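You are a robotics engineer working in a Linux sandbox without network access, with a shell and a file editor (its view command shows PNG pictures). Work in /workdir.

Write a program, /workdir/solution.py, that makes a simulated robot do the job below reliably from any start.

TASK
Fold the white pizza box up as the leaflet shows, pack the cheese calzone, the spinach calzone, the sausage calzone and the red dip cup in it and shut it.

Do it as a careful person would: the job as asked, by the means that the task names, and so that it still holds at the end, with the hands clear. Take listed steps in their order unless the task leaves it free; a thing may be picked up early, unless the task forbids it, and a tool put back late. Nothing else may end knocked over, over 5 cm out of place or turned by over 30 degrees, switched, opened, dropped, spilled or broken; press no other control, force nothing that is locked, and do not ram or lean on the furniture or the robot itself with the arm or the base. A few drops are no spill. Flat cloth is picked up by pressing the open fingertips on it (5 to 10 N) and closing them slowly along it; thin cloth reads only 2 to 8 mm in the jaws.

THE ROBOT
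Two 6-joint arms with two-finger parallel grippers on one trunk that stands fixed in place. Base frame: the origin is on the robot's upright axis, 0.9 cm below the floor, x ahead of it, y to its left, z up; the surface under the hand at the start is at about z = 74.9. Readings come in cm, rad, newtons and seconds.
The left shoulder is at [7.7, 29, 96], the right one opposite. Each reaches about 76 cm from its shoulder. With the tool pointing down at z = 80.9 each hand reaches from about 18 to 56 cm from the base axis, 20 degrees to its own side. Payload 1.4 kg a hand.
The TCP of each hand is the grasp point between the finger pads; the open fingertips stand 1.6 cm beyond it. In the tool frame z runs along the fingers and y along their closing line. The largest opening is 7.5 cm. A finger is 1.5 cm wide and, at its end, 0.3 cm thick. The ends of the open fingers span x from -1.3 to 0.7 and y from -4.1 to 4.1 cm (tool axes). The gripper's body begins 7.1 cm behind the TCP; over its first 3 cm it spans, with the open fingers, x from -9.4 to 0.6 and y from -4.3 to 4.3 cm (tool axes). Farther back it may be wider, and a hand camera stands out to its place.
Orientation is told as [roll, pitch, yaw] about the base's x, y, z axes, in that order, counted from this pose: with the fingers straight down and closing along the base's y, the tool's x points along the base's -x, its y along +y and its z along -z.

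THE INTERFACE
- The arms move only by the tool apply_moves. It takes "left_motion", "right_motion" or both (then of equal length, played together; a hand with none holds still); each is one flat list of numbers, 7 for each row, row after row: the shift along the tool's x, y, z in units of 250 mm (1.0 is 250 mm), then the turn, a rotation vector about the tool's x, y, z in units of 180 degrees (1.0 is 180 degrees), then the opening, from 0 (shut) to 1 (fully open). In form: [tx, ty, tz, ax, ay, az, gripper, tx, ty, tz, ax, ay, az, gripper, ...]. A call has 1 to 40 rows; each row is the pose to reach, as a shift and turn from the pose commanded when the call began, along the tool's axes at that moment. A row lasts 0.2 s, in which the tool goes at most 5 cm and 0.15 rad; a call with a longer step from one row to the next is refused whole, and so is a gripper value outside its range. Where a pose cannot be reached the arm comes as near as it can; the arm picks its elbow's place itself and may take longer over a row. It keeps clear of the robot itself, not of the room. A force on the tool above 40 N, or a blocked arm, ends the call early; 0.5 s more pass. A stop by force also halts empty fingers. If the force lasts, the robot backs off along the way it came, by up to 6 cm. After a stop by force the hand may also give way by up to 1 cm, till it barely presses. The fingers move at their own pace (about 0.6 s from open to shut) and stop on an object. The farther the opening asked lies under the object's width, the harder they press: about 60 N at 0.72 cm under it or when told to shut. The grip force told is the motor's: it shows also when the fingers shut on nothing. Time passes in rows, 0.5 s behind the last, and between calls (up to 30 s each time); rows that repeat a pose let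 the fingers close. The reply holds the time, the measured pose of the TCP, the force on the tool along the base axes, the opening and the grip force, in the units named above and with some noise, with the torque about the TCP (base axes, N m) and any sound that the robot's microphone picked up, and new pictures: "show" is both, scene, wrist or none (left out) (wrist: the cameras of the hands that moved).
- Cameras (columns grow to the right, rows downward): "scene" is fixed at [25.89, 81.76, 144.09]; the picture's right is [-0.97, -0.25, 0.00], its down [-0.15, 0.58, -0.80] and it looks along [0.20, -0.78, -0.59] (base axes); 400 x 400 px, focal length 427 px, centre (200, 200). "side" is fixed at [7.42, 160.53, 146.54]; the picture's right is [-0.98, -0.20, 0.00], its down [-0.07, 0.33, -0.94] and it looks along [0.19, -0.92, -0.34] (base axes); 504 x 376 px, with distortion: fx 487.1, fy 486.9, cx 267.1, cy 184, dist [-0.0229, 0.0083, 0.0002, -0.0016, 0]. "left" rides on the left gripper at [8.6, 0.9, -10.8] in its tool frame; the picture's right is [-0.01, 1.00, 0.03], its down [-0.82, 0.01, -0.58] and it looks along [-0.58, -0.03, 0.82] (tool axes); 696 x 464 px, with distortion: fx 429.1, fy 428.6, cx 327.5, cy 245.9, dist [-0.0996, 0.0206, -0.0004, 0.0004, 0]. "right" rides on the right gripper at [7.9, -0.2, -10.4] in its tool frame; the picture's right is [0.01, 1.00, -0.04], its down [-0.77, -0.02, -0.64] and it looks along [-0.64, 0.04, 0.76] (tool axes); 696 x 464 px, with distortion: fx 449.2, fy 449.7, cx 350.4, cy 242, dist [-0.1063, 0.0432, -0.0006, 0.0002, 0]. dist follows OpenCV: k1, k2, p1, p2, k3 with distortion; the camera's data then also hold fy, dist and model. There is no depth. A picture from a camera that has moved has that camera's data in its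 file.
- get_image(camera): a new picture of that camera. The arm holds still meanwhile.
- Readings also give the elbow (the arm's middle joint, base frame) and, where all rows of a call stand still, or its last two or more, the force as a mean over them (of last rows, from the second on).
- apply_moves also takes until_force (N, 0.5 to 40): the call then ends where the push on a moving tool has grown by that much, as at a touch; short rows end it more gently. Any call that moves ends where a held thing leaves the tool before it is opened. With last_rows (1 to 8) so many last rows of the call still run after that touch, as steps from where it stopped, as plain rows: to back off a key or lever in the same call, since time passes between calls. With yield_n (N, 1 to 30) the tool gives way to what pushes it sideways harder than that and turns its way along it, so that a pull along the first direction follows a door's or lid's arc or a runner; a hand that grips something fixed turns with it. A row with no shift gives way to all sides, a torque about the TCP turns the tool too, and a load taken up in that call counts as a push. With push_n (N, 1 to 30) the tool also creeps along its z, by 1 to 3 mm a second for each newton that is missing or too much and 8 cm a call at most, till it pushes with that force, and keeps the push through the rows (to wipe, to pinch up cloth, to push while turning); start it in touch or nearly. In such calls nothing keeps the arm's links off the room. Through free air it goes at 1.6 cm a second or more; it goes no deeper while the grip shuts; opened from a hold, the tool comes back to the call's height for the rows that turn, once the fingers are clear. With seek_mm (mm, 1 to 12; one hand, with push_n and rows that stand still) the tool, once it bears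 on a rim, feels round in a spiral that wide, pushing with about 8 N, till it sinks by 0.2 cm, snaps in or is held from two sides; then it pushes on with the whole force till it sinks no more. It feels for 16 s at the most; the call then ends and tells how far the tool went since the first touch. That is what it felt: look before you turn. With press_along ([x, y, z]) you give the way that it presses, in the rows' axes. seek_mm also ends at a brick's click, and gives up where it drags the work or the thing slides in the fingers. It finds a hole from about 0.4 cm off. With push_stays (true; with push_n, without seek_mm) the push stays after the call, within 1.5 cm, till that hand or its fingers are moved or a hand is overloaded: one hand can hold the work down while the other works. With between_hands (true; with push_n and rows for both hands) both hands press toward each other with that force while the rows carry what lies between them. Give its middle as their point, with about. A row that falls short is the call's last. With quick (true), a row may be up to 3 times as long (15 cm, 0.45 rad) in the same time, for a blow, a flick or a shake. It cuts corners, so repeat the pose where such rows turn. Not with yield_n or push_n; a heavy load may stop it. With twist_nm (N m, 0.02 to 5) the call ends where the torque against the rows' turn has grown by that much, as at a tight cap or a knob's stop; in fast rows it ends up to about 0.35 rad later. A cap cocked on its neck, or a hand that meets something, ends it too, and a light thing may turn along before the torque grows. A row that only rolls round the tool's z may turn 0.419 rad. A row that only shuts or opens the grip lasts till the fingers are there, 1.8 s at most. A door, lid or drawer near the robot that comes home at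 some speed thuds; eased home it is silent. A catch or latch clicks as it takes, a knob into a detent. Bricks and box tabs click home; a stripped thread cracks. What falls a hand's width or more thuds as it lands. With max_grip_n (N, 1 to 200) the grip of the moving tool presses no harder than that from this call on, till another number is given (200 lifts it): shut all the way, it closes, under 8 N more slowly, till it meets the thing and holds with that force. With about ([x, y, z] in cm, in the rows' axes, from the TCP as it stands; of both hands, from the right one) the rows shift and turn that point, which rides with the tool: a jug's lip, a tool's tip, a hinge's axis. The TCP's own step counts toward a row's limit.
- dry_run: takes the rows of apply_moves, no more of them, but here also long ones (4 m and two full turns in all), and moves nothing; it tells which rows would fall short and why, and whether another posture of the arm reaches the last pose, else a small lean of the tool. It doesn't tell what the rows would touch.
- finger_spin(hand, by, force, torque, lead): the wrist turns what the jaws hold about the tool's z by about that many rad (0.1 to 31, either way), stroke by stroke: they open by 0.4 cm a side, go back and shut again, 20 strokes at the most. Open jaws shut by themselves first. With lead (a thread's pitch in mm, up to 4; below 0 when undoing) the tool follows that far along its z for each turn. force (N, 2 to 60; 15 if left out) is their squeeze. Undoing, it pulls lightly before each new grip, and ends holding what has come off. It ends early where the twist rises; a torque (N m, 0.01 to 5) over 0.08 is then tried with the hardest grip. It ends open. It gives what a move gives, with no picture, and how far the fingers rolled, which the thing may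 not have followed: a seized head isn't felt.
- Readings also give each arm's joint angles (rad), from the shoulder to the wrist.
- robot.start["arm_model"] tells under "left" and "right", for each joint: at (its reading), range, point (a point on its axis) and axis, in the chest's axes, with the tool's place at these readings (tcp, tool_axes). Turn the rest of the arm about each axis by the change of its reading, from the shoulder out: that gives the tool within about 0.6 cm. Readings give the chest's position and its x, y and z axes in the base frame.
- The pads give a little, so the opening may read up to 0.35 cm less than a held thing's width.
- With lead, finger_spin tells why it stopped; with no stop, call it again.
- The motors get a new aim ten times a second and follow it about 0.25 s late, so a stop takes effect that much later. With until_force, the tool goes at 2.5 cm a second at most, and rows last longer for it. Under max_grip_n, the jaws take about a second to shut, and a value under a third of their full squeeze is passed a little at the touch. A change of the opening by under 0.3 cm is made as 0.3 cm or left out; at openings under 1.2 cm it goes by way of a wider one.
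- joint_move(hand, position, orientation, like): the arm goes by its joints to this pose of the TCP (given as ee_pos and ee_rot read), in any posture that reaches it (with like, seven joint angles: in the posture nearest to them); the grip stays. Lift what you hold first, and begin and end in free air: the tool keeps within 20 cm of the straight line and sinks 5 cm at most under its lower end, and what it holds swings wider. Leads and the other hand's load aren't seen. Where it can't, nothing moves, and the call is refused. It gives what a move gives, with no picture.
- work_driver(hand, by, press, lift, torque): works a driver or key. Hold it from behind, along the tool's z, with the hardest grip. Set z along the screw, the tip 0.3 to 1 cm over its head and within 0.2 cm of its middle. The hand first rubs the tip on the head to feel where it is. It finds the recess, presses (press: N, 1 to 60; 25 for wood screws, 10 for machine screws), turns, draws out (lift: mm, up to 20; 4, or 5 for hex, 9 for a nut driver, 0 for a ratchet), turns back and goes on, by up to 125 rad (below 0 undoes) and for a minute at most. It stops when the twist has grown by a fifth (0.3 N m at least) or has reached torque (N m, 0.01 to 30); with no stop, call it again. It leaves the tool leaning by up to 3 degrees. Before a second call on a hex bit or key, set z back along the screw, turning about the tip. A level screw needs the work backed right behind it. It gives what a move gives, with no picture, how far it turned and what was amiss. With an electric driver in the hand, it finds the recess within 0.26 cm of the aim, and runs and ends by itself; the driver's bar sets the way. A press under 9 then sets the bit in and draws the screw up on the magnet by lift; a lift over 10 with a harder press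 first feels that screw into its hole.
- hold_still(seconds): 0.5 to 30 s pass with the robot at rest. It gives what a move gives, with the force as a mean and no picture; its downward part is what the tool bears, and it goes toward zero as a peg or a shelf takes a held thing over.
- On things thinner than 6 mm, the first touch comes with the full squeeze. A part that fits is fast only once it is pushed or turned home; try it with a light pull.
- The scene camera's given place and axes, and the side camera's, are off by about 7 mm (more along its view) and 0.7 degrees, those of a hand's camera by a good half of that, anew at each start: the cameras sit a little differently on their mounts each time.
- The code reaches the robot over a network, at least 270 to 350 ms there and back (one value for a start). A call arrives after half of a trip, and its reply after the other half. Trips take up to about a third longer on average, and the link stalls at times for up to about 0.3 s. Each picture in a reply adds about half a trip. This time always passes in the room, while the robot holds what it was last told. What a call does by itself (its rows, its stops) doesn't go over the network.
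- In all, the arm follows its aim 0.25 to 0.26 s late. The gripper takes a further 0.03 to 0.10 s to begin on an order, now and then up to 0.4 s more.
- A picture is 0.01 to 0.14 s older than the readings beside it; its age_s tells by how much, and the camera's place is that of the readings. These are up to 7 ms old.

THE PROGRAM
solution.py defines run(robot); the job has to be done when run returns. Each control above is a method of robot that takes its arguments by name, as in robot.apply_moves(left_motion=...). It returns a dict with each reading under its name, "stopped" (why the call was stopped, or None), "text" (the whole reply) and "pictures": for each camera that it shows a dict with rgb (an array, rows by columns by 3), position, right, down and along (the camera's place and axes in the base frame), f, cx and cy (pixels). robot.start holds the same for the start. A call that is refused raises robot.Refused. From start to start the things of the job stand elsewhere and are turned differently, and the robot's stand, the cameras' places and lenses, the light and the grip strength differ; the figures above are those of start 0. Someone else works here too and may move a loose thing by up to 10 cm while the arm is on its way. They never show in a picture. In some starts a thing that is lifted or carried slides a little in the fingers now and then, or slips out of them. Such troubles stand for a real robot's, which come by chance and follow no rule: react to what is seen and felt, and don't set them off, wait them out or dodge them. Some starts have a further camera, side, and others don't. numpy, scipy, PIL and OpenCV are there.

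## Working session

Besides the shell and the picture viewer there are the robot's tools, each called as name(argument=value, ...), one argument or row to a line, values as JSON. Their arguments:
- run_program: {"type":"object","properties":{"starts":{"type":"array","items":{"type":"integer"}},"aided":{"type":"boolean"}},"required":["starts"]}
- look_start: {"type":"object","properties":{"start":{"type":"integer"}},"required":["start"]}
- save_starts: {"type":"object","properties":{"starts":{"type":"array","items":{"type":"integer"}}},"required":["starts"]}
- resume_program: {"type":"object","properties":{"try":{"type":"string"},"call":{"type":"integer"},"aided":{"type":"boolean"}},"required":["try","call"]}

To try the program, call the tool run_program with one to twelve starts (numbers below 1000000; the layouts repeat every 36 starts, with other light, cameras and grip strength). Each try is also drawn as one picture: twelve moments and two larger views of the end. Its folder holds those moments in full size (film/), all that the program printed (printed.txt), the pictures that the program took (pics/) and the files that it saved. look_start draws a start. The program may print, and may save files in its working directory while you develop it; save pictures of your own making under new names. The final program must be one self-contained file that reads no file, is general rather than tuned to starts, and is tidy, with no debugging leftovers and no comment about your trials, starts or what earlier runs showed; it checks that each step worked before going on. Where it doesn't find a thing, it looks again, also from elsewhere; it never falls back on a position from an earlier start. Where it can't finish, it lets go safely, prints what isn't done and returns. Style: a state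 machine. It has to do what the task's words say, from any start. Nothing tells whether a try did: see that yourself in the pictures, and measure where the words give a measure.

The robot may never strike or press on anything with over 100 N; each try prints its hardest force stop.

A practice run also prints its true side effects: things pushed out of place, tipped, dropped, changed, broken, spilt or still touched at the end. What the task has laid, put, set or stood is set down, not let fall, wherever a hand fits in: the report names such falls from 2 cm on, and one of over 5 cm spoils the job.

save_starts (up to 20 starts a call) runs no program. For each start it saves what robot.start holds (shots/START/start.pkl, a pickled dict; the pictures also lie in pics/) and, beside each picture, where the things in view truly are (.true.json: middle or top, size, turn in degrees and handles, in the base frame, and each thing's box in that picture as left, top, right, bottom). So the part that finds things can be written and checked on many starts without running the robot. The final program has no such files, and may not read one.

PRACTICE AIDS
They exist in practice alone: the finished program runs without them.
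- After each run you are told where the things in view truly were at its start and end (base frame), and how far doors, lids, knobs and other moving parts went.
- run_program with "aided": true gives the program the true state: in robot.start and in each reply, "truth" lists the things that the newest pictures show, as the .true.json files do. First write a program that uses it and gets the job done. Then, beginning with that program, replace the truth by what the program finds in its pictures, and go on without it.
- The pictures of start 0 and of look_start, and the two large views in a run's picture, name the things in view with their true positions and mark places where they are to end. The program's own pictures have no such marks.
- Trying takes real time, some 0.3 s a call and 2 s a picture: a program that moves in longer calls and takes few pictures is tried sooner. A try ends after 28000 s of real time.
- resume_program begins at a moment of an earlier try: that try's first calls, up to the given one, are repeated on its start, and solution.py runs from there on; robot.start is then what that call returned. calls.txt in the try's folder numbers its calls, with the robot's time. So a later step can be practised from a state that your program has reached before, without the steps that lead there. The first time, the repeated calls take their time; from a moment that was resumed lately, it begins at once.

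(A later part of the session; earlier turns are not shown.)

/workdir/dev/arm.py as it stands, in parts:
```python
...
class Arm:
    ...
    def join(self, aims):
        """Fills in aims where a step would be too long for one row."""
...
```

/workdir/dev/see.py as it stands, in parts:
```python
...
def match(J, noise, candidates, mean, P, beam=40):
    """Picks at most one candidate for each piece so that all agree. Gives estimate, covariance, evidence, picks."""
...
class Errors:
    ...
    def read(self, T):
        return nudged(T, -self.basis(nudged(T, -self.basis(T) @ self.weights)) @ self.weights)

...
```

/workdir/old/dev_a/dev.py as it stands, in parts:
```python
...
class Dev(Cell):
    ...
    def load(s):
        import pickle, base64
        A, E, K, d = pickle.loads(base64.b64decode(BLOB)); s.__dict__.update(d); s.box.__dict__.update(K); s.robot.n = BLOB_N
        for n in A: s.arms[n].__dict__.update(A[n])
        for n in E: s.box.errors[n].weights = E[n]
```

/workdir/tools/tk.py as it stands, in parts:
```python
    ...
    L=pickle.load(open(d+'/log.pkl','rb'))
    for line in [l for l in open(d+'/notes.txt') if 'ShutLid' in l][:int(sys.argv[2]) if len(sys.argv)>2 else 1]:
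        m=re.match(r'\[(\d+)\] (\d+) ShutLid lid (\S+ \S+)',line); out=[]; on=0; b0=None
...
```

```bash
cd /workdir && python3 tools/lg.py 090_start375 326 346 front rim inner side+ side- 'front ear+' 'front ear-' | cut -c1-120;  python3 tools/lg.py 090_start375 512 542 front rim inner side+ side- 'front ear+' 'front ear-' | cut -c1-120; cat tools/lg.py
```

```text
326 l settle<get_under 5.2,-13.2,6.9 F 0,-0,4 w5.0 g0 box -0.2,-0.3 -0  54 38 70 84 80 83 83 
327 l settle<get_under 5.5,-13.1,6.8 F 1,-0,2 w5.0 g0 box -0.2,-0.3 -0  54 38 70 84 80 83 83 
328 l line<get_under 5.7,-12.7,5.4 F 0,-1,2 w5.0 g0 box -0.2,-0.3 -0  54 38 70 84 80 83 83 
329 l through<swing 5.6,-11.2,4.8 F -2,-2,6 w5.32 g1 box -0.2,-0.3 -0  69 38 69 82 81 91 105 
330 l through<swing 5.6,-10.2,4.1 F -2,0,11 w5.35 g3 box -0.2,-0.3 -0  81 38 69 86 88 107 123 
331 l through<roll_over 5.7,-10.1,4.5 F -0,0,3 w4.09 g1 box -0.2,-0.3 -0  81 36 75 84 91 88 124 stopped in row 9 (left h
332 l through<roll_over 5.6,-10.2,4.3 F 1,1,8 w4.13 g2 box -0.2,-0.3 -0  81 36 75 84 91 88 124 
332 r through<roll_over 0.5,4.3,-0.0 F 2,2,26 w0.0 g40 box -0.2,-0.3 -0  81 36 75 84 91 88 124 
333 l through<swing 5.6,-10.0,4.9 F -4,-3,17 w3.5 g10 box -0.2,-0.3 -0  82 33 77 84 92 88 125 
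334 l through<swing 5.6,-9.9,4.8 F -2,-5,26 w3.53 g12 box -0.2,-0.3 -0  83 32 79 84 92 88 125 
335 l through<swing 5.6,-9.9,4.8 F -3,-4,26 w3.5 g11 box -0.2,-0.3 -0  84 31 80 84 92 89 124 
336 l through<swing 5.6,-9.9,4.8 F -2,-5,28 w3.5 g11 box -0.2,-0.3 -0  84 31 80 84 92 89 123 
337 l through<swing 5.6,-9.8,4.7 F -2,-6,30 w3.5 g11 box -0.2,-0.3 -0  84 31 81 84 92 89 122 
338 l through<swing 5.7,-9.8,4.6 F -3,-5,31 w3.53 g12 box -0.2,-0.3 -0  85 30 81 84 92 89 121 
339 l through<swing 5.8,-9.8,4.5 F -2,-4,32 w3.53 g11 box -0.2,-0.3 -0  85 30 82 84 92 89 119 
340 l through<swing 5.8,-9.8,4.5 F -1,-4,33 w3.5 g11 box -0.2,-0.3 -0  86 29 83 84 92 89 118 
341 l through<swing 5.8,-9.8,4.4 F -2,-4,31 w3.5 g10 box -0.2,-0.3 -0  86 29 84 84 92 89 116 
342 l bear<let_go 5.7,-9.6,4.6 F -4,-2,11 w3.5 g10 box -0.2,-0.3 -0  86 29 84 84 92 89 115 
343 l jaws<let_go 5.8,-9.8,4.5 F -2,-0,3 w5.0 g0 box -0.2,-0.3 -0  82 33 80 84 91 88 112 
344 l line<rise 6.0,-10.0,12.2 F 0,-1,-2 w5.0 g0 box -0.2,-0.3 -0  54 35 70 84 77 83 82 
345 r line<rise 0.9,4.4,6.6 F 0,-1,-3 w0.0 g40 box -0.2,-0.3 -0  54 35 70 84 77 83 82 
346 r go<park 7.9,60.1,22.2 F -4,1,1 w7.49 g0 box -0.2,-0.3 -0  54 35 70 84 77 83 82 
512 l line<get_under 5.3,-13.3,5.7 F 0,-1,2 w4.9 g0 box -0.4,-0.6 0  54 31 71 83 77 83 82 
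513 l through<swing 5.1,-12.0,5.1 F -1,-1,6 w5.21 g0 box -0.4,-0.6 0  63 34 71 82 77 84 95 
514 l through<swing 5.3,-9.7,4.5 F -1,-3,4 w5.49 g0 box -0.4,-0.6 0  78 34 70 82 82 87 118 
515 l through<roll_over 5.2,-10.2,4.4 F 1,2,8 w4.34 g10 box -0.4,-0.6 0  80 29 77 82 84 88 121 
516 l through<swing 5.2,-9.7,4.7 F 2,-2,18 w3.71 g10 box -0.4,-0.6 0  88 25 82 82 92 89 133 
517 l through<swing 5.2,-9.7,4.7 F 2,-3,19 w3.6 g16 box -0.4,-0.6 0  88 22 84 82 92 89 132 
518 l through<swing 5.2,-9.7,4.7 F 2,-2,21 w3.67 g20 box -0.5,-0.6 0  87 20 88 82 92 89 130 
519 l through<swing 5.2,-9.8,4.6 F 1,-1,23 w3.71 g20 box -0.5,-0.6 0  87 18 90 82 92 89 128 
520 l through<swing 5.3,-9.8,4.5 F 2,-3,23 w3.78 g24 box -0.5,-0.6 0  86 18 92 82 92 89 126 
521 l through<swing 5.2,-9.8,4.5 F 0,-3,25 w3.74 g23 box -0.5,-0.6 0  86 18 92 82 92 89 123 
522 l through<swing 5.2,-9.8,4.4 F 2,-3,26 w3.78 g21 box -0.5,-0.6 0  86 18 93 82 92 89 121 
523 l through<swing 5.3,-9.9,4.3 F 0,-4,27 w3.74 g22 box -0.5,-0.6 1  86 17 95 82 92 89 119 
524 l through<swing 5.2,-9.9,4.3 F 2,-2,26 w3.71 g23 box -0.5,-0.6 1  86 16 96 83 92 89 116 
525 l through<swing 5.3,-9.8,4.1 F 3,-3,26 w3.74 g27 box -0.5,-0.6 1  86 12 102 83 92 89 114 
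526 l through<swing 5.3,-9.9,4.1 F 1,-3,25 w3.67 g26 box -0.5,-0.6 1  86 11 104 83 92 89 111 
527 l through<swing 5.3,-9.9,4.0 F 2,-1,25 w3.6 g26 box -0.5,-0.6 1  86 10 107 84 92 89 108 
528 l through<swing 5.3,-9.8,3.8 F 2,-1,23 w3.57 g33 box -0.5,-0.7 1  88 3 117 84 92 89 105 
529 l through<swing 5.3,-9.8,3.6 F 1,-0,24 w3.39 g37 box -0.5,-0.7 1  89 2 120 85 92 89 102 
530 l through<swing 5.2,-11.2,0.6 F 3,1,5 w2.87 g1 box -0.6,-0.9 0  90 48 118 87 87 90 90 
531 l line<roll_over 5.2,-11.1,1.6 F -0,-1,-8 w1.33 g4 box -0.6,-1.1 0  90 53 120 88 88 90 90 
532 l line<roll_over 5.3,-11.2,3.5 F 7,-2,5 w1.33 g4 box -0.7,-1.0 0  90 51 119 88 88 90 90 
533 l jaws<press_home 5.3,-11.4,3.5 F 5,-2,3 w0.84 g43 box -0.7,-1.0 0  91 56 123 88 88 90 90 
534 l bear<press_home 5.4,-11.5,3.4 F 4,-1,23 w0.84 g42 box -0.7,-1.0 0  90 58 122 88 88 90 90 
535 l jaws<press_home 5.4,-11.5,3.4 F 1,-1,20 w1.33 g0 box -0.7,-1.0 0  90 69 106 88 88 90 90 
536 l bear<press_home 5.4,-11.5,3.5 F 1,0,23 w1.33 g0 box -0.7,-1.0 0  90 69 106 88 88 90 90 
537 l jaws<press_home 5.4,-11.5,3.5 F 0,2,23 w0.88 g42 box -0.7,-1.0 0  90 70 110 88 88 90 90 
538 l bear<press_home 5.4,-11.5,3.4 F 8,-1,27 w0.88 g42 box -0.7,-1.0 0  90 70 110 88 88 90 90 
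539 l jaws<press_home 5.5,-11.5,3.5 F 1,-0,26 w1.29 g0 box -0.7,-1.0 0  90 82 97 89 89 90 90 
540 l bear<press_home 5.6,-11.5,3.6 F 2,-0,25 w1.26 g0 box -0.7,-1.0 0  90 82 97 89 89 91 91 
541 l bear<let_go 5.4,-11.5,3.8 F 0,1,6 w1.26 g0 box -0.7,-1.0 0  90 82 97 89 89 90 90 
542 l jaws<let_go 5.4,-11.6,3.8 F -2,1,-0 w4.97 g0 box -0.7,-1.0 0  90 82 97 89 89 90 90 
"""python3 tools/lg.py RUN a b [panel or thing ...]: hand in the (believed at step start) box frame, true box shift"""
import pickle,glob,sys,numpy as np,zlib
for m in 'head kin cam box solid see'.split(): exec(open(f'/workdir/dev/{m}.py').read())
TRUE=eval(open('/workdir/dev/dev.py').read().split('TRUE = ')[1].split('}')[0]+'}')
d=sorted(glob.glob(f'/workdir/runs/{sys.argv[1]}*'))[0]; L=pickle.load(open(d+'/log.pkl','rb')); tru={}; b=None
ch={h:Chain(h,pickle.load(open('/workdir/shots/18/start.pkl','rb'))['arm_model'][h]) for h in SIDE}; er={h:Errors(ch[h]) for h in SIDE}; st=None
f=lambda v,n=1:','.join(f'{x:.{n}f}' for x in v)
for e in L:
    o=e['out']
    for t in o.get('truth',[]):
        n=t['name'].replace('white pizza box ','')
        if n=='white pizza box': b=level(*t['centre'][:2],t['yaw'],t['centre'][2]); tilt=t['tilt']
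        else: tru[TRUE.get(n,n.split()[0])]=t
    if st and int(sys.argv[2])<=e['n']<=int(sys.argv[3]):
        A,E,K=pickle.loads(zlib.decompress(st))[:3]
        for h in [k[:-7] for k in e['kw'] if 'motion' in k]:
            er[h].weights=E[h]; T=inv(K['B'])@er[h].true(pose_of(o[h+'_ee_pos'],o[h+'_ee_rot']))@A[h]['offset']; M=inv(b0)@b
            print(e['n'],h[0],'<'.join(e['tag'].split('<')[:2])[:18],f(apply(T,TIP)),'F',f(K['B'][:3,:3].T@o[h+'_contact_force'],0),f"w{o[h+'_grip_width']} g{o[h+'_gripper_force']:.0f}",'box',f(M[:2,3]),f'{yaw_of(M)/DEG:.0f}',f't{tilt}'*(tilt>0),
                  *['-' if n not in tru else f"{tru[n]['now']:.0f}" if 'now' in tru[n] else f(apply(inv(b),tru[n]['centre']))+f"/{tru[n]['yaw']:.0f}/{tru[n]['tilt']}" for n in sys.argv[4:]],(o['stopped'] or '')[:70])
    if 'state' in e: st=e['state']; b0=b
```

```bash
cd /workdir && ./ln 090_start363 . 170 | sed -n 2,40p; python3 tools/lg.py 090_start363 152 205 side+ 'back ear+' 'front ear+' | cut -c1-100
```

```text
[20] SURVEY [42.1  0.7 75.2] 167 ([42.3, 1.0, 75.1], 167.0) inland 16.5 ca[49. 39.] ca[75. 29.] ca[ 54. -56.] cu[ 25. -40.] [ 0.7  0.3 -0.1] [-0.2  0.1 -0.1]
[27] 20 Drag back r(0,8,0,225)  v0.98 ^0 back=0(0) lid=-0(0) | 37.2 10.6 174 e-0.1,0.5,1
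[43] 27 Pinch s- l(0,-1,6,46)  v0.91 ^0 s-=0(3) be-=0(0) | 36.4 10.9 176 e-0.3,0.2,0
[56] 43 Pinch s- l(-10,1,0,46)  v0.88 ^17 s-=14(16) be-=0(0) | 34.7 10.9 177 e-0.1,0.3,0
[86] 56 Sweep s- l(-30,1,0,-10) r(0,8,42,90,315) v0.48 m-0.0 sw75/6 sw144/8 ^140 s-=82(81) be-=-1(0) | 35.1 11.4 177 e0.1,0.6,-0
[94] 86 Move s- l(-40,1,3,1)  v0.66 ^88 s-=82(80) be-=-1(0) | 43.1 6.5 178 e0.1,0.4,0
[110] 94 Pinch s+ r(-30,1,6,46)  v0.61 ^45 s+=18(17) be+=0(0) | 43.3 6.5 177 e-0.0,0.4,-0
[137]   MISREAD be+=-9(0)
[137] 110 Sweep s+ l(30,-1,0,-10) r(0,8,42,90,225) v0.48 m-0.1 sw76/5 sw144/8 ^145 s+=84(89) be+=-9(0) | 42.7 6.5 177 e0.6,0.6,0
[152]   MISREAD be+=-9(0)
[152] 137 Pinch inner l(0,1,2.5,46)  v0.96 ^40 inner=16(17) rim=-0(0) | 42.9 6.4 177 e0.4,0.5,1
[157]   disagrees left 1
[158]   disagrees left 1
[175] 152 Ear be+ l(0,0,90) r(0,26,42,90,180) v0.79 sw172/10 ^172 be+=94(95) s+=49(53) | 46.1 7.3 172 e0.7,0.3,-0
[194] 175 Ear fe+ l(15,0,270) r(0,26,0,0,180) v0.86 sw152/7 ^158 fe+=84(84) s+=58(58) | 46.6 7.2 172 e0.2,0.4,0
[202] 194 Move s+ l(0,-1,0,1)  v1.00 ^82 s+=66(67) be+=94(94) | 43.2 8.9 177 e0.1,0.5,0
[224] 202 Ear fe- l(15,0,270) r(0,26,15,45,135) v0.85 sw152/7 ^148 fe-=79(78) s-=76(75) | 43.0 8.9 176 e0.3,0.5,1
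[245] 224 Ear be- r(30,45,225) l(0,-8,30,315,135) v0.55 sw171/8 ^171 be-=90(90) s-=71(71) | 43.7 8.6 176 e-0.3,0.7,1
[253] 245 Move s+ r(-10,1,0,1)  v0.95 ^86 s+=66(67) be+=94(93) | 38.7 9.0 176 e-0.1,0.5,1
[288] 253 Roll front l(0,1,5) r(0,1,42,90,270) v0.45 sw171/8 sw186/10 ^102 front=59(58) rim=7(9) inner=34(33) s+=66(68) s-=70(69) fe+=84(83) fe-=81(80) | 38.4 9.5 177 e0.
[317] 288 Roll front l(-10,1,5) r(0,4,42,90,270) v0.33 sw172/4 sw186/10 ^99 front=59(59) rim=11(11) inner=34(34) s+=66(68) s-=74(73) fe+=84(83) fe-=81(80) | 38.7 9.7 177 
[325] 317 Move s- l(-20,1,0,1)  v0.90 ^87 s-=82(79) be-=89(89) | 35.0 9.1 177 e0.4,0.4,1
[355] 325 Roll front l(10,1,3.5) r(0,4,30,90,270) v0.50 sw169/4 sw187/10 ^98 front=59(58) rim=12(12) inner=34(34) s+=66(67) s-=75(76) fe+=84(83) fe-=81(82) | 35.2 9.1 177
[385] 355 Roll front l(10,1,3.5) r(0,4,30,90,270) v0.35 sw168/4 sw187/10 ^97 front=59(59) rim=13(12) inner=35(36) s+=66(68) s-=80(78) fe+=84(84) fe-=82(82) | 35.2 9.4 178
[415] 385 Roll front l(10,1,3.5) r(0,4,42,90,270) v0.12 sw169/4 sw189/10 ^98 front=59(59) rim=13(12) inner=35(37) s+=66(67) s-=76(74) fe+=84(84) fe-=81(82) | 35.4 9.5 178
[446] 415 Roll front l(0,1,3.5) r(0,4,42,90,270) v0.07 sw167/3 sw191/12 ^94 front=59(60) rim=16(10) inner=37(43) s+=66(68) s-=82(80) fe+=84(83) fe-=83(82) | 35.7 9.9 178 
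[475] 446 Roll front l(0,1,3.5) r(0,4,42,90,270) v-0.05 sw169/3 sw191/10 ^98 front=59(58) rim=16(11) inner=37(45) s+=66(67) s-=78(77) fe+=84(81) fe-=81(79) | 35.9 10.1 17
[483] 475 Move s- l(-10,1,0,1)  v0.95 ^87 s-=82(83) be-=89(89) | 34.9 12.1 184 e0.2,0.4,1
[490] END FRONT faults 0 cpu 127
152 l go<view 3.9,-25.9,19.4 F -1,0,-2 w0.0 g42 box -0.0,0.2 1  84 -9 -9 
153 l go<park 17.5,-36.8,20.2 F -3,-2,1 w7.49 g0 box 0.0,0.0 -0  84 -9 -9 
154 r go<approach 0.9,25.8,6.2 F 4,-1,2 w0.0 g41 box 0.0,0.0 -0  84 -9 -9 
155 r line<press 0.8,25.7,0.4 F 7,0,3 w0.0 g42 box 0.0,0.0 -0  84 -9 -9 
156 r bear<press 0.9,25.9,-0.0 F 3,-0,19 w0.0 g41 box 0.0,0.0 -0  84 -9 -9 
157 l go<approach 13.5,14.4,6.1 F 4,-5,0 w0.0 g42 box 0.0,0.0 -0  84 -9 -9 
159 l line<work 12.9,14.5,1.4 F 1,1,1 w0.0 g42 box 0.0,0.0 -0  84 -9 -9 
160 l through<swing 10.6,14.4,1.5 F 5,-6,1 w0.0 g42 box 0.0,0.0 -0  89 10 -9 
161 l through<swing 9.1,14.3,1.7 F 8,-6,0 w0.0 g43 box 0.0,0.0 -0  99 18 -9 
162 l through<swing 8.5,14.0,2.1 F 5,2,-0 w0.0 g42 box 0.0,0.0 -0 t1 102 21 -9 
163 l through<swing 8.2,13.9,2.2 F 1,10,0 w0.0 g42 box 0.0,0.0 -0 t1 102 24 -9 
164 l through<swing 7.7,13.6,2.3 F 1,12,1 w0.0 g42 box -0.6,-0.1 -1 t1 102 26 -9 
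165 l through<swing 6.9,12.9,2.6 F -1,11,0 w0.0 g42 box -1.4,-0.2 -2 t1 100 33 -9 
166 l through<swing 6.2,11.9,2.8 F 1,12,1 w0.0 g43 box -2.6,-0.5 -4 t1 99 37 -9 
167 l through<swing 5.7,10.9,2.8 F -1,13,2 w0.0 g42 box -3.6,-0.7 -6 t1 98 41 -9 
168 l through<swing 4.8,4.9,2.1 F -6,6,-2 w0.0 g42 box -3.7,-0.7 -6  81 155 -9 
169 l through<swing 9.3,3.5,2.0 F -7,4,1 w0.0 g43 box -3.5,-0.8 -6  24 172 -2 
170 l line<work 5.7,11.5,2.3 F 5,-7,-1 w0.0 g42 box -3.5,-0.8 -6  49 94 -5 
171 l line<rise 5.8,11.3,7.8 F -1,1,-2 w0.0 g42 box -3.5,-0.8 -6  49 94 -5 
172 r line<rise 0.2,25.1,7.0 F -0,-1,-3 w0.0 g42 box -3.5,-0.8 -6  49 94 -5 
173 r go<park 13.1,51.2,20.3 F -3,1,1 w7.49 g0 box -3.5,-0.8 -6  49 94 -5 
174 l go<view 11.7,3.5,22.8 F -2,4,1 w0.0 g42 box -3.5,-0.8 -6  49 94 -5 
175 l go<view 5.1,-8.5,17.4 F 5,-0,-1 w0.0 g42 box -3.5,-0.8 -6  49 94 -5 
176 l go<park 23.8,-33.7,20.4 F -3,-4,2 w7.49 g0 box 0.0,0.0 -0  49 94 -5 
177 r go<approach 1.0,26.1,6.1 F 5,2,-0 w0.0 g42 box 0.0,0.0 -0  49 94 -5 
178 r line<press 0.7,26.2,-0.0 F -0,-0,3 w0.0 g42 box 0.0,0.0 -0  49 94 -5 
179 r bear<press 0.8,26.3,-0.3 F -2,-2,20 w0.0 g43 box 0.0,0.0 -0  49 94 -5 
180 l go<approach 18.2,-14.8,4.4 F -4,-2,-1 w0.0 g42 box 0.0,0.0 -0  49 94 -5 
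181 l line<work 14.6,-14.8,0.5 F 3,-1,1 w0.0 g43 box 0.0,0.0 -0  49 94 -5 
182 l through<swing 12.0,-15.4,1.3 F 4,2,2 w0.0 g42 box 0.0,0.0 -0  60 94 0 
183 l through<swing 10.0,-15.3,2.4 F 5,-1,2 w0.0 g42 box 0.0,0.0 -0  68 94 18 
184 l through<swing 8.0,-13.8,3.6 F 4,-2,0 w0.0 g43 box 0.0,0.0 -0 t1 67 94 49 
185 l through<swing 7.5,-11.2,4.1 F 1,-2,-1 w0.0 g42 box 0.0,0.0 -0  62 94 86 
186 l through<swing 7.9,-9.4,3.9 F -4,-2,-1 w0.0 g42 box 0.0,0.0 -0  59 94 115 
187 l through<swing 8.6,-7.9,3.4 F -3,-1,1 w0.0 g42 box 0.0,0.0 -0  59 94 143 
188 l through<swing 9.1,-7.3,2.8 F -1,-1,3 w0.0 g43 box 0.0,0.0 -0  59 94 158 
189 l line<work 8.1,-13.0,3.6 F -1,1,1 w0.0 g42 box 0.0,0.0 -0  58 94 84 
190 l line<rise 7.9,-13.0,9.7 F -0,-0,-4 w0.0 g42 box 0.0,0.0 -0  58 94 84 
191 r line<rise 0.7,26.4,6.7 F 0,-0,-2 w0.0 g43 box 0.0,0.0 -0  58 94 84 
192 r go<park 11.8,53.6,20.5 F -4,1,1 w7.49 g0 box 0.0,0.0 -0  58 94 84 
193 l go<view 15.2,-8.9,23.4 F -3,1,1 w0.0 g43 box 0.0,0.0 -0  58 94 84 
194 l go<view 11.7,-17.5,22.3 F 4,-1,-3 w0.0 g42 box 0.0,0.0 -0  58 94 84 
195 l go<approach 10.3,-0.5,8.4 F 3,-3,-1 w4.99 g0 box 0.0,0.0 -0  58 94 84 
196 l line<work 10.2,-0.4,2.6 F -1,0,2 w4.99 g0 box -0.9,0.3 -2  49 94 84 
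197 l jaws<work 8.4,-0.4,3.6 F -0,1,8 w0.23 g33 box -2.5,0.3 -1  81 94 84 
198 l line<work 14.7,-0.4,3.7 F -3,0,12 w0.23 g33 box 3.7,-1.3 5  82 94 84 
199 l jaws<work 15.9,-0.9,2.6 F 0,-1,2 w4.02 g0 box 3.7,-1.3 5  66 94 84 
200 l line<rise 15.9,-1.1,9.6 F -1,-1,-2 w4.02 g0 box 3.7,-1.3 5  66 94 84 
201 l go<view 15.8,-5.2,22.7 F -4,-0,1 w0.0 g40 box 3.7,-1.3 5  66 94 84 
202 l go<view 26.8,-1.7,19.7 F -3,-0,2 w0.0 g40 box 3.7,-1.3 5  66 94 84 
203 l go<park 18.2,-34.2,20.3 F 3,3,-2 w7.49 g0 box 0.0,0.0 -0  66 94 84 
204 r go<approach 0.9,25.3,6.0 F 1,-0,3 w0.0 g42 box 0.0,0.0 -0  66 94 84 
205 r line<press 1.5,25.3,0.2 F -0,1,4 w0.0 g42 box 0.0,0.0 -0  66 94 84 
```

```bash
cd /workdir && cat > tools/es.py <<'E'
"""ear steps: side before, max, min, after; ear peak, rest; max force"""
import pickle,glob,sys,re,numpy as np
TRUE=eval(open('/workdir/dev/dev.py').read().split('TRUE = ')[1].split('}')[0]+'}')
for d in sorted(glob.glob(f'/workdir/runs/{sys.argv[1]}*')):
    L=pickle.load(open(d+'/log.pkl','rb')); tru={}; A={}; F={}
    for e in L:
        for t in e['out'].get('truth',[]):
            n=t['name'].replace('white pizza box ','')
            if 'now' in t: tru[TRUE.get(n,n)]=t['now']
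        A[e['n']]=dict(tru); F[e['n']]={h[0]:np.linalg.norm(e['out'].get(h+'_contact_force',[0,0,0])[:2]) for h in ('left','right')}
    out=[]
    for l in open(d+'/notes.txt'):
        m=re.match(r'\[(\d+)\] (\d+) Ear (\w\w)([+-]) (\w)\(([^)]*)\)',l)
        if m:
            b,a=int(m[1]),int(m[2]); s='side'+m[4]; e={'fe':'front ear','be':'back ear'}[m[3]]+m[4]
            R=[n for n in range(a,b+1) if n in A]; S=[A[n][s] for n in R]; E=[A[n][e] for n in R]
            out.append(f"{m[3]}{m[4]} t{m[6].split(',')[0]:>2} {S[0]:.0f}/{max(S):.0f}/{min(S):.0f}/{S[-1]:.0f} e{max(E):.0f}>{E[-1]:.0f}")
    print(d.split('_start')[1],' | '.join(out))
E
python3 tools/es.py '0[89][089]_' | tail -36
```

```text
1 fe- t15 81/90/72/72 e152>81 | be- t15 72/82/70/70 e170>90 | fe+ t15 87/88/85/85 e153>80 | be+ t 0 85/92/81/81 e167>88
10 fe- t 0 78/93/73/73 e152>80 | fe+ t 0 87/92/82/82 e154>82 | be+ t15 86/90/82/82 e171>90 | be- t15 78/91/70/70 e167>90
13 fe- t 0 82/104/74/74 e160>83 | fe+ t15 87/127/87/92 e6>-6 | fe+ t 0 86/92/84/84 e158>84 | be- t42 74/89/74/74 e170>92 | be+ t15 86/89/84/84 e172>90
16 fe+ t15 91/92/85/85 e155>81 | be- t42 80/84/73/73 e168>88 | be+ t 0 87/92/81/81 e167>88 | fe- t 0 81/92/77/77 e151>79
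2 fe- t15 81/87/76/76 e151>80 | be+ t15 87/92/84/84 e161>85 | fe+ t15 87/92/86/86 e155>82 | be+ t 0 87/87/82/82 e172>95 | be- t42 76/88/74/74 e169>90
21 fe- t15 80/92/72/72 e151>81 | be- t15 72/81/65/65 e172>92 | fe+ t15 86/127/86/92 e5>-7 | fe+ t15 86/92/86/86 e160>84 | be+ t15 87/92/84/84 e166>88
27 fe+ t 0 81/98/76/76 e157>83 | be+ t15 76/83/70/70 e172>91 | be- t15 86/92/86/86 e172>91 | fe- t15 87/91/86/86 e150>79
31 be- t30 82/112/72/72 e16>4 | be- t15 82/88/73/73 e162>89 | fe+ t15 86/98/86/88 e146>77 | be+ t15 88/91/84/84 e167>88 | fe- t15 73/88/73/76 e156>82
5 fe+ t15 91/94/85/85 e152>81 | be- t30 83/93/76/76 e164>87 | fe- t15 76/91/75/75 e152>81 | be+ t15 87/92/84/84 e168>88
6 fe- t 0 80/101/72/72 e154>81 | be- t15 80/90/72/72 e159>84 | fe+ t15 86/132/86/97 e18>4 | fe+ t 0 87/93/86/86 e159>84 | be+ t15 86/92/86/87 e169>88 | be- t15 80/80/74/74 e161>89
8 fe+ t 0 87/103/82/82 e166>88 | fe- t15 82/90/76/76 e151>80 | be+ t15 82/90/82/84 e172>92 | be- t30 76/90/71/71 e159>83
9 fe- t 0 81/102/68/68 e162>85 | be- t30 81/92/70/70 e161>85 | fe+ t 0 87/97/82/82 e157>83 | be+ t15 82/89/82/84 e172>90
362 fe- t15 83/92/76/76 e150>79 | be- t30 76/90/70/70 e162>86 | be+ t15 86/95/85/85 e164>86 | fe+ t 0 88/92/85/85 e151>80
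364 fe+ t 0 82/98/78/78 e153>80 | be+ t 0 78/92/78/78 e171>90 | fe- t15 79/89/73/73 e149>80 | be- t42 73/86/72/72 e168>88
365 fe+ t 0 81/95/78/78 e153>80 | be+ t 0 78/92/76/76 e170>90 | fe- t15 80/89/74/74 e150>79 | be- t30 74/92/74/74 e170>90
367 fe- t15 81/87/76/76 e155>81 | be- t15 76/84/72/72 e159>84 | be- t30 72/72/69/69 e172>95 | fe+ t15 86/91/86/87 e154>81 | be+ t 0 87/92/82/82 e166>88
369 fe- t15 82/89/74/74 e149>80 | be+ t15 84/91/78/78 e168>88 | fe+ t15 84/92/80/80 e146>76 | be- t42 74/88/72/72 e172>91
370 fe+ t 0 83/103/78/78 e170>90 | be- t30 80/94/75/75 e168>88 | fe- t15 75/85/72/72 e149>79 | be+ t15 84/92/78/78 e167>88
371 
372 fe+ t15 86/92/81/81 e155>81 | fe- t15 80/89/75/75 e152>81 | be- t30 75/82/71/71 e169>88 | be+ t15 86/92/76/76 e167>90
374 be+ t15 82/93/72/72 e159>83 | be+ t 0 82/82/78/78 e163>89 | fe+ t15 82/92/78/78 e156>81 | be- t30 81/85/73/73 e170>90 | fe- t15 73/89/73/73 e156>82
379 fe- t15 81/88/74/74 e150>81 | be+ t15 82/90/76/76 e166>87 | be- t42 74/92/65/65 e171>91 | fe+ t 0 83/92/81/81 e144>75
388 be- t30 80/82/70/70 e171>90 | fe- t30 80/89/71/71 e148>80 | fe+ t15 82/88/78/78 e152>80 | be+ t15 78/86/76/76 e167>88
393 fe- t 0 82/103/73/73 e165>87 | fe+ t 0 84/110/84/84 e24>10 | fe+ t15 84/87/79/79 e150>78 | be+ t15 79/91/77/77 e165>86 | be- t30 83/92/70/70 e162>85
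360 fe+ t 0 87/106/67/81 e172>73 | fe- t15 81/89/75/75 e149>80 | be- t30 75/84/72/72 e170>90 | be+ t15 86/92/81/81 e167>88
363 be+ t 0 84/102/24/49 e172>94 | fe+ t15 49/68/49/58 e158>84 | fe- t15 81/90/76/76 e148>79 | be- t30 76/80/71/71 e171>90
373 fe- t 0 82/99/76/76 e152>80 | fe+ t15 88/122/88/93 e22>4 | fe+ t 0 87/103/82/82 e168>88 | be- t42 76/91/75/75 e171>91 | be+ t15 86/90/84/84 e172>91
375 be+ t15 83/93/78/78 e164>86 | fe- t15 77/82/70/70 e156>82 | fe+ t 0 83/92/79/79 e156>82 | be- t42 70/83/70/71 e172>91
377 fe- t15 80/89/74/74 e146>78 | be- t15 74/85/69/69 e167>89 | fe+ t15 82/121/82/82 e15>3 | fe+ t15 82/120/82/83 e17>4 | fe+ t15 83/99/83/83 e94>55 | fe+ t42 83/83/83/83 e55>55 | fe+ t15 83/84/77/77 e165>76 | be+ t15 77/92/77/78 e172>91
378 fe+ t 0 81/98/78/78 e157>83 | fe- t15 81/86/76/76 e157>85 | be+ t15 78/89/76/76 e171>90 | be- t30 76/89/65/65 e165>87
380 fe- t 0 80/102/72/72 e158>84 | be- t15 72/83/70/70 e170>89 | fe+ t15 80/120/80/80 e15>3 | fe+ t 0 80/93/77/77 e157>82 | be+ t15 81/92/75/75 e172>91
382 fe+ t 0 83/107/83/83 e30>14 | fe+ t15 83/85/78/78 e157>82 | be+ t 0 78/92/78/79 e168>89 | fe- t15 81/88/74/74 e151>80 | be- t42 74/89/74/74 e172>91
383 fe+ t 0 82/104/78/78 e149>82 | be+ t 0 78/92/78/78 e161>85 | fe- t15 80/90/74/74 e152>80 | be- t42 74/84/70/70 e160>84 | be- t15 70/71/61/65 e172>96
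384 fe- t15 81/87/73/73 e148>79 | fe+ t 0 83/100/69/69 e172>93 | be- t42 73/91/73/75 e170>90 | be+ t 0 84/93/79/79 e172>91
385 fe- t15 82/86/75/75 e152>81 | be+ t30 81/106/81/81 e16>5 | be+ t15 81/85/69/69 e164>86 | fe+ t15 81/87/77/77 e153>80 | be- t30 75/92/74/74 e169>89
386 fe- t15 82/90/76/76 e153>80 | be+ t15 81/90/75/75 e168>88 | be- t30 76/79/70/70 e167>88 | fe+ t15 75/92/75/77 e157>85
```

```bash
cd /workdir && for s in 383 385 377; do ./ln 090_start$s 'FAULT|MISREAD|Shut|Lift|CHECK|END|flap|wing|w[+-] ' 215 | sed 's/Sweep //; s/Pinch.*v[0-9.]* /P /' | tail -22; done
```

```text
== 090_start383
[359] 342 P ^15 w-=15(15) | 38.9 15.9 174 e-0.5,-0.2,-1
[386] 359 w- r(30,-1,-3,-10) l(0,22,30,315,45) v0.44 m-0.2 sw75/5 sw167/6 ^172 w-=99(100) | 38.9 15.6 174 e-0.2,-0.1,-0
[410] 395 P ^42 w+=17(16) | 44.7 15.0 177 e-0.1,-0.1,-1
[435] 410 w+ l(30,-1,0,-20) r(0,34,42,90,225) v0.50 m-0.1 sw76/7 sw155/3 ^154 w+=88(90) | 44.5 15.0 177 e0.1,-0.1,-1
[450] 435 P ^50 flap=23(24) | 44.9 15.0 176 e-0.1,-0.0,-0
[471] 450 flap r(0,-1,0,-20) l(0,18,15,315,180) v0.93 m0.9 sw75/2 sw129/3 ^121 flap=68(73) | 44.6 14.8 177 e0.2,0.2,-1
[542] FAULT PACK right arm: the arm can't take that pose from this posture
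[611] 596 LiftLid lid r(1,26,1,-20,0) l(-10,1) v0.59 ^7 back=6(5) lid=-4(0) flap=68(63) w+=88(92) w-=99(103) be+=85(83) be-=95(93) | 45.1 15.4 176 e-0.3,-0.4,0
[658]   MISREAD lid=44(9) flap=78(62)
[658] 611 ShutLid lid r(30,-1,0,10) l(-10,1) v0.68 ^74 back=50(46) lid=44(9) flap=78(62) w+=88(96) w-=99(102) be+=86(82) be-=89(93) | 45.1 14.7 177 e-0.2,0.4,-0
[670] FIND_FOOD [45.1 14.7 74. ] 177 ([44.9, 15.1, 73.8], 177.0) inland 17.3 ca[40. 19.] ca[49. 20.] cu[50.  9.] lid=44(9) flap=78(62)
[681] FIND_FOOD [45.1 14.7 74. ] 177 ([44.9, 15.1, 73.8], 177.0) inland 17.3 ca[40.  9.] lid=44(9) flap=78(62)
[692] FIND_FOOD [45.1 14.7 74. ] 177 ([44.9, 15.1, 73.8], 177.0) inland 17.3 ca[40.  9.] cu[50.  9.] lid=44(9) flap=78(62)
[703] FIND_FOOD [45.1 14.7 74. ] 177 ([44.9, 15.1, 73.8], 177.0) inland 17.3 ca[40. 19.] ca[49. 20.] cu[50.  9.] lid=44(9) flap=78(62)
[714] FIND_FOOD [45.1 14.7 74. ] 177 ([44.9, 15.1, 73.8], 177.0) inland 17.3 ca[40.  9.] lid=44(9) flap=78(62)
[725] FIND_FOOD [45.1 14.7 74. ] 177 ([44.9, 15.1, 73.8], 177.0) inland 17.3 ca[40.  9.] cu[50.  9.] lid=44(9) flap=78(62)
[731] END SHUT faults 1 cpu 190
[301] 284 P ^46 w-=20(20) | 38.5 9.0 174 e-0.2,-0.1,0
[329] 301 w- r(20,1,-3,-10) l(0,22,30,315,45) v0.49 m-0.1 sw77/6 sw167/6 ^172 w-=99(99) | 38.6 8.7 174 e-0.2,0.1,0
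[355] 338 P ^41 w+=15(15) | 43.0 15.2 177 e-0.0,0.1,0
[384] 355 w+ r(-40,1,0,-10) l(0,22,42,315,180) v0.38 m-0.1 sw80/7 sw160/6 ^162 w+=93(92) | 42.8 14.8 179 e0.0,0.0,-1
[398] 384 P ^48 flap=22(22) | 42.9 15.1 178 e0.0,0.0,-0
[424] 398 flap r(0,-1,0,-20) l(0,18,15,315,180) v0.93 m-0.1 sw76/6 sw129/4 ^141 flap=79(77) | 43.0 15.3 178 e-0.1,-0.2,-0
[546]   MISREAD lid=12(0) flap=79(87)
[546] 530 LiftLid lid r(1,29,1,-20,0) l(-20,1) v0.65 ^47 back=-0(7) lid=12(0) flap=79(87) w+=90(91) w-=99(93) be+=86(89) be-=70(70) | 43.1 15.1 179 e-0.1,-0.1,0
[590]   MISREAD back=17(41) lid=78(39) flap=79(93) be+=104(89) be-=103(72)
[590] 546 ShutLid lid r(30,-1,0,11.5) l(-10,1) v0.83 ^126 back=17(41) lid=78(39) flap=79(93) w+=93(91) w-=99(95) be+=104(89) be-=103(72) | 43.0 16.8 178 e-0.0,-0.9,1
[638]   MISREAD back=29(46) lid=125(48) flap=79(113) w+=100(91) be+=172(90) w-=104(95) be-=142(72)
[638] 590 ShutLid lid r(30,-1,-4,13) l(-30,1) v0.25 ^125 back=29(46) lid=125(48) flap=79(113) w+=100(91) w-=104(95) be+=172(90) be-=142(72) | 43.6 16.3 185 e0.7,-0.5,-5
[641] 638 ShutLid lid r(20,-1,-4,10) l(-30,1) v0.25 ^125 back=29(46) lid=125(48) flap=97(113) w+=100(91) w-=104(95) be+=172(90) be-=169(72) | 43.6 16.3 185 e1.3,-4.0,-11
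[641] FAULT SHUT the box has moved
[653]   MISREAD back=18(38) lid=79(56) flap=80(125) be-=104(67)
[653] RECOVER [45.1 12.4 74.5] 174 ([44.9, 12.3, 74.2], 174.0) inland 16.6 ca[39. 10.] ca[38. 19.] ca[46. 21.] cu[51. 11.] back=18(38) lid=79(56) flap=80(125) be-=104(67)
[698]   MISREAD back=19(31) lid=80(26) flap=79(124) be-=104(68)
[698] 653 ShutLid lid r(20,-1,0,10) l(0,1) v0.61 ^126 back=19(31) lid=80(26) flap=79(124) w+=93(89) w-=99(99) be+=104(102) be-=104(68) | 46.2 11.4 174 e-1.3,0.9,0
[710] FIND_FOOD [46.2 11.4 74.5] 174 ([44.9, 12.3, 74.2], 174.0) inland 17.7 ca[39. 10.] ca[38. 19.] ca[46. 21.] back=19(31) lid=80(26) flap=79(124) be-=104(68)
[721] FIND_FOOD [46.2 11.4 74.5] 174 ([44.9, 12.3, 74.2], 174.0) inland 17.7 ca[38. 19.] ca[46. 21.] ca[41. 17.] back=19(31) lid=80(26) flap=79(124) be-=104(68)
[733] FIND_FOOD [46.2 11.4 74.5] 174 ([44.9, 12.3, 74.2], 174.0) inland 17.7 ca[38. 19.] ca[46. 21.] ca[40. 17.] back=19(31) lid=80(26) flap=79(124) be-=104(68)
[739] END SHUT faults 1 cpu 218
[462] 433 w- r(20,1,-6,-10) l(6,30,30,315,90) v0.62 m0.0 sw78/7 sw167/6 ^172 w-=99(99) | 39.0 13.5 177 e-0.5,0.2,0
[486] 471 P ^36 w+=14(13) | 42.7 15.0 176 e-0.5,0.3,1
[513] 486 w+ r(-40,1,0,-4) l(0,22,42,315,180) v0.38 m-0.2 sw76/6 sw160/5 ^158 w+=90(92) | 43.0 14.2 178 e-0.6,0.4,0
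[528] 513 P ^47 flap=22(22) | 43.0 14.8 177 e-0.5,0.1,1
[553] 528 flap r(0,-1,0,-20) l(0,18,15,315,180) v0.93 m-0.3 sw79/6 sw129/3 ^143 flap=81(81) | 42.9 14.8 178 e-0.4,0.1,0
[561] 553 Move flap r(0,-1,0,1)  v1.00 ^81 flap=73(73) | 42.6 14.6 178 e-0.4,0.1,0
[574] FAULT PACK the calzone is not between the fingers
[680]   MISREAD w-=99(90)
[680] 665 LiftLid lid r(1,29,1,-20,0) l(-20,1) v0.63 ^11 back=5(0) lid=-0(0) flap=73(73) w+=89(88) w-=99(90) be+=90(90) be-=85(86) | 42.7 14.5 177 e-0.5,0.3,1
[696] 680 LiftLid lid r(1,26,1,-20,0) l(-10,1) v0.43 ^9 back=6(6) lid=-0(0) flap=73(74) w+=89(90) w-=99(98) be+=90(91) be-=86(87) | 42.7 14.4 177 e-0.5,0.4,1
[730]   MISREAD flap=86(74) be+=90(99)
[730] 696 ShutLid lid r(30,-1,0,11.5) l(-10,1) v0.83 ^94 back=88(85) lid=93(93) flap=86(74) w+=89(90) w-=98(96) be+=90(99) be-=90(87) | 42.7 14.6 179 e-0.4,0.1,1
[758]   MISREAD flap=88(74) be+=90(98) be-=90(98)
[758] 730 ShutLid lid r(20,-1,0,10) l(0,1) v0.77 ^94 back=88(85) lid=91(92) flap=88(74) w+=89(90) w-=98(96) be+=90(98) be-=90(98) | 42.8 14.8 179 e-0.5,-0.1,1
[784]   MISREAD flap=86(74) be+=90(101) be-=90(99)
[784] 758 ShutLid lid r(20,-1,-4,13) l(-10,1) v0.73 ^94 back=88(86) lid=94(93) flap=86(74) w+=89(90) w-=98(96) be+=90(101) be-=90(99) | 42.9 14.5 179 e-0.5,0.3,1
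[808]   MISREAD flap=88(74) be+=90(99) be-=90(101)
[808] 784 ShutLid lid r(10,-1,-4,10) l(-10,1) v0.59 ^94 back=88(85) lid=91(93) flap=88(74) w+=89(90) w-=98(96) be+=90(99) be-=90(101) | 42.9 14.7 179 e-0.5,0.1,1
[835]   MISREAD flap=86(74) be+=90(100) be-=90(101)
[835] 808 ShutLid lid r(30,-1,0,13) l(0,1) v0.54 ^94 back=88(85) lid=94(94) flap=86(74) w+=89(90) w-=98(96) be+=90(100) be-=90(101) | 43.1 15.0 179 e-0.5,-0.0,0
[847]   MISREAD flap=87(74) be+=90(100) be-=90(99)
[854] END SHUT faults 2 cpu 260
```

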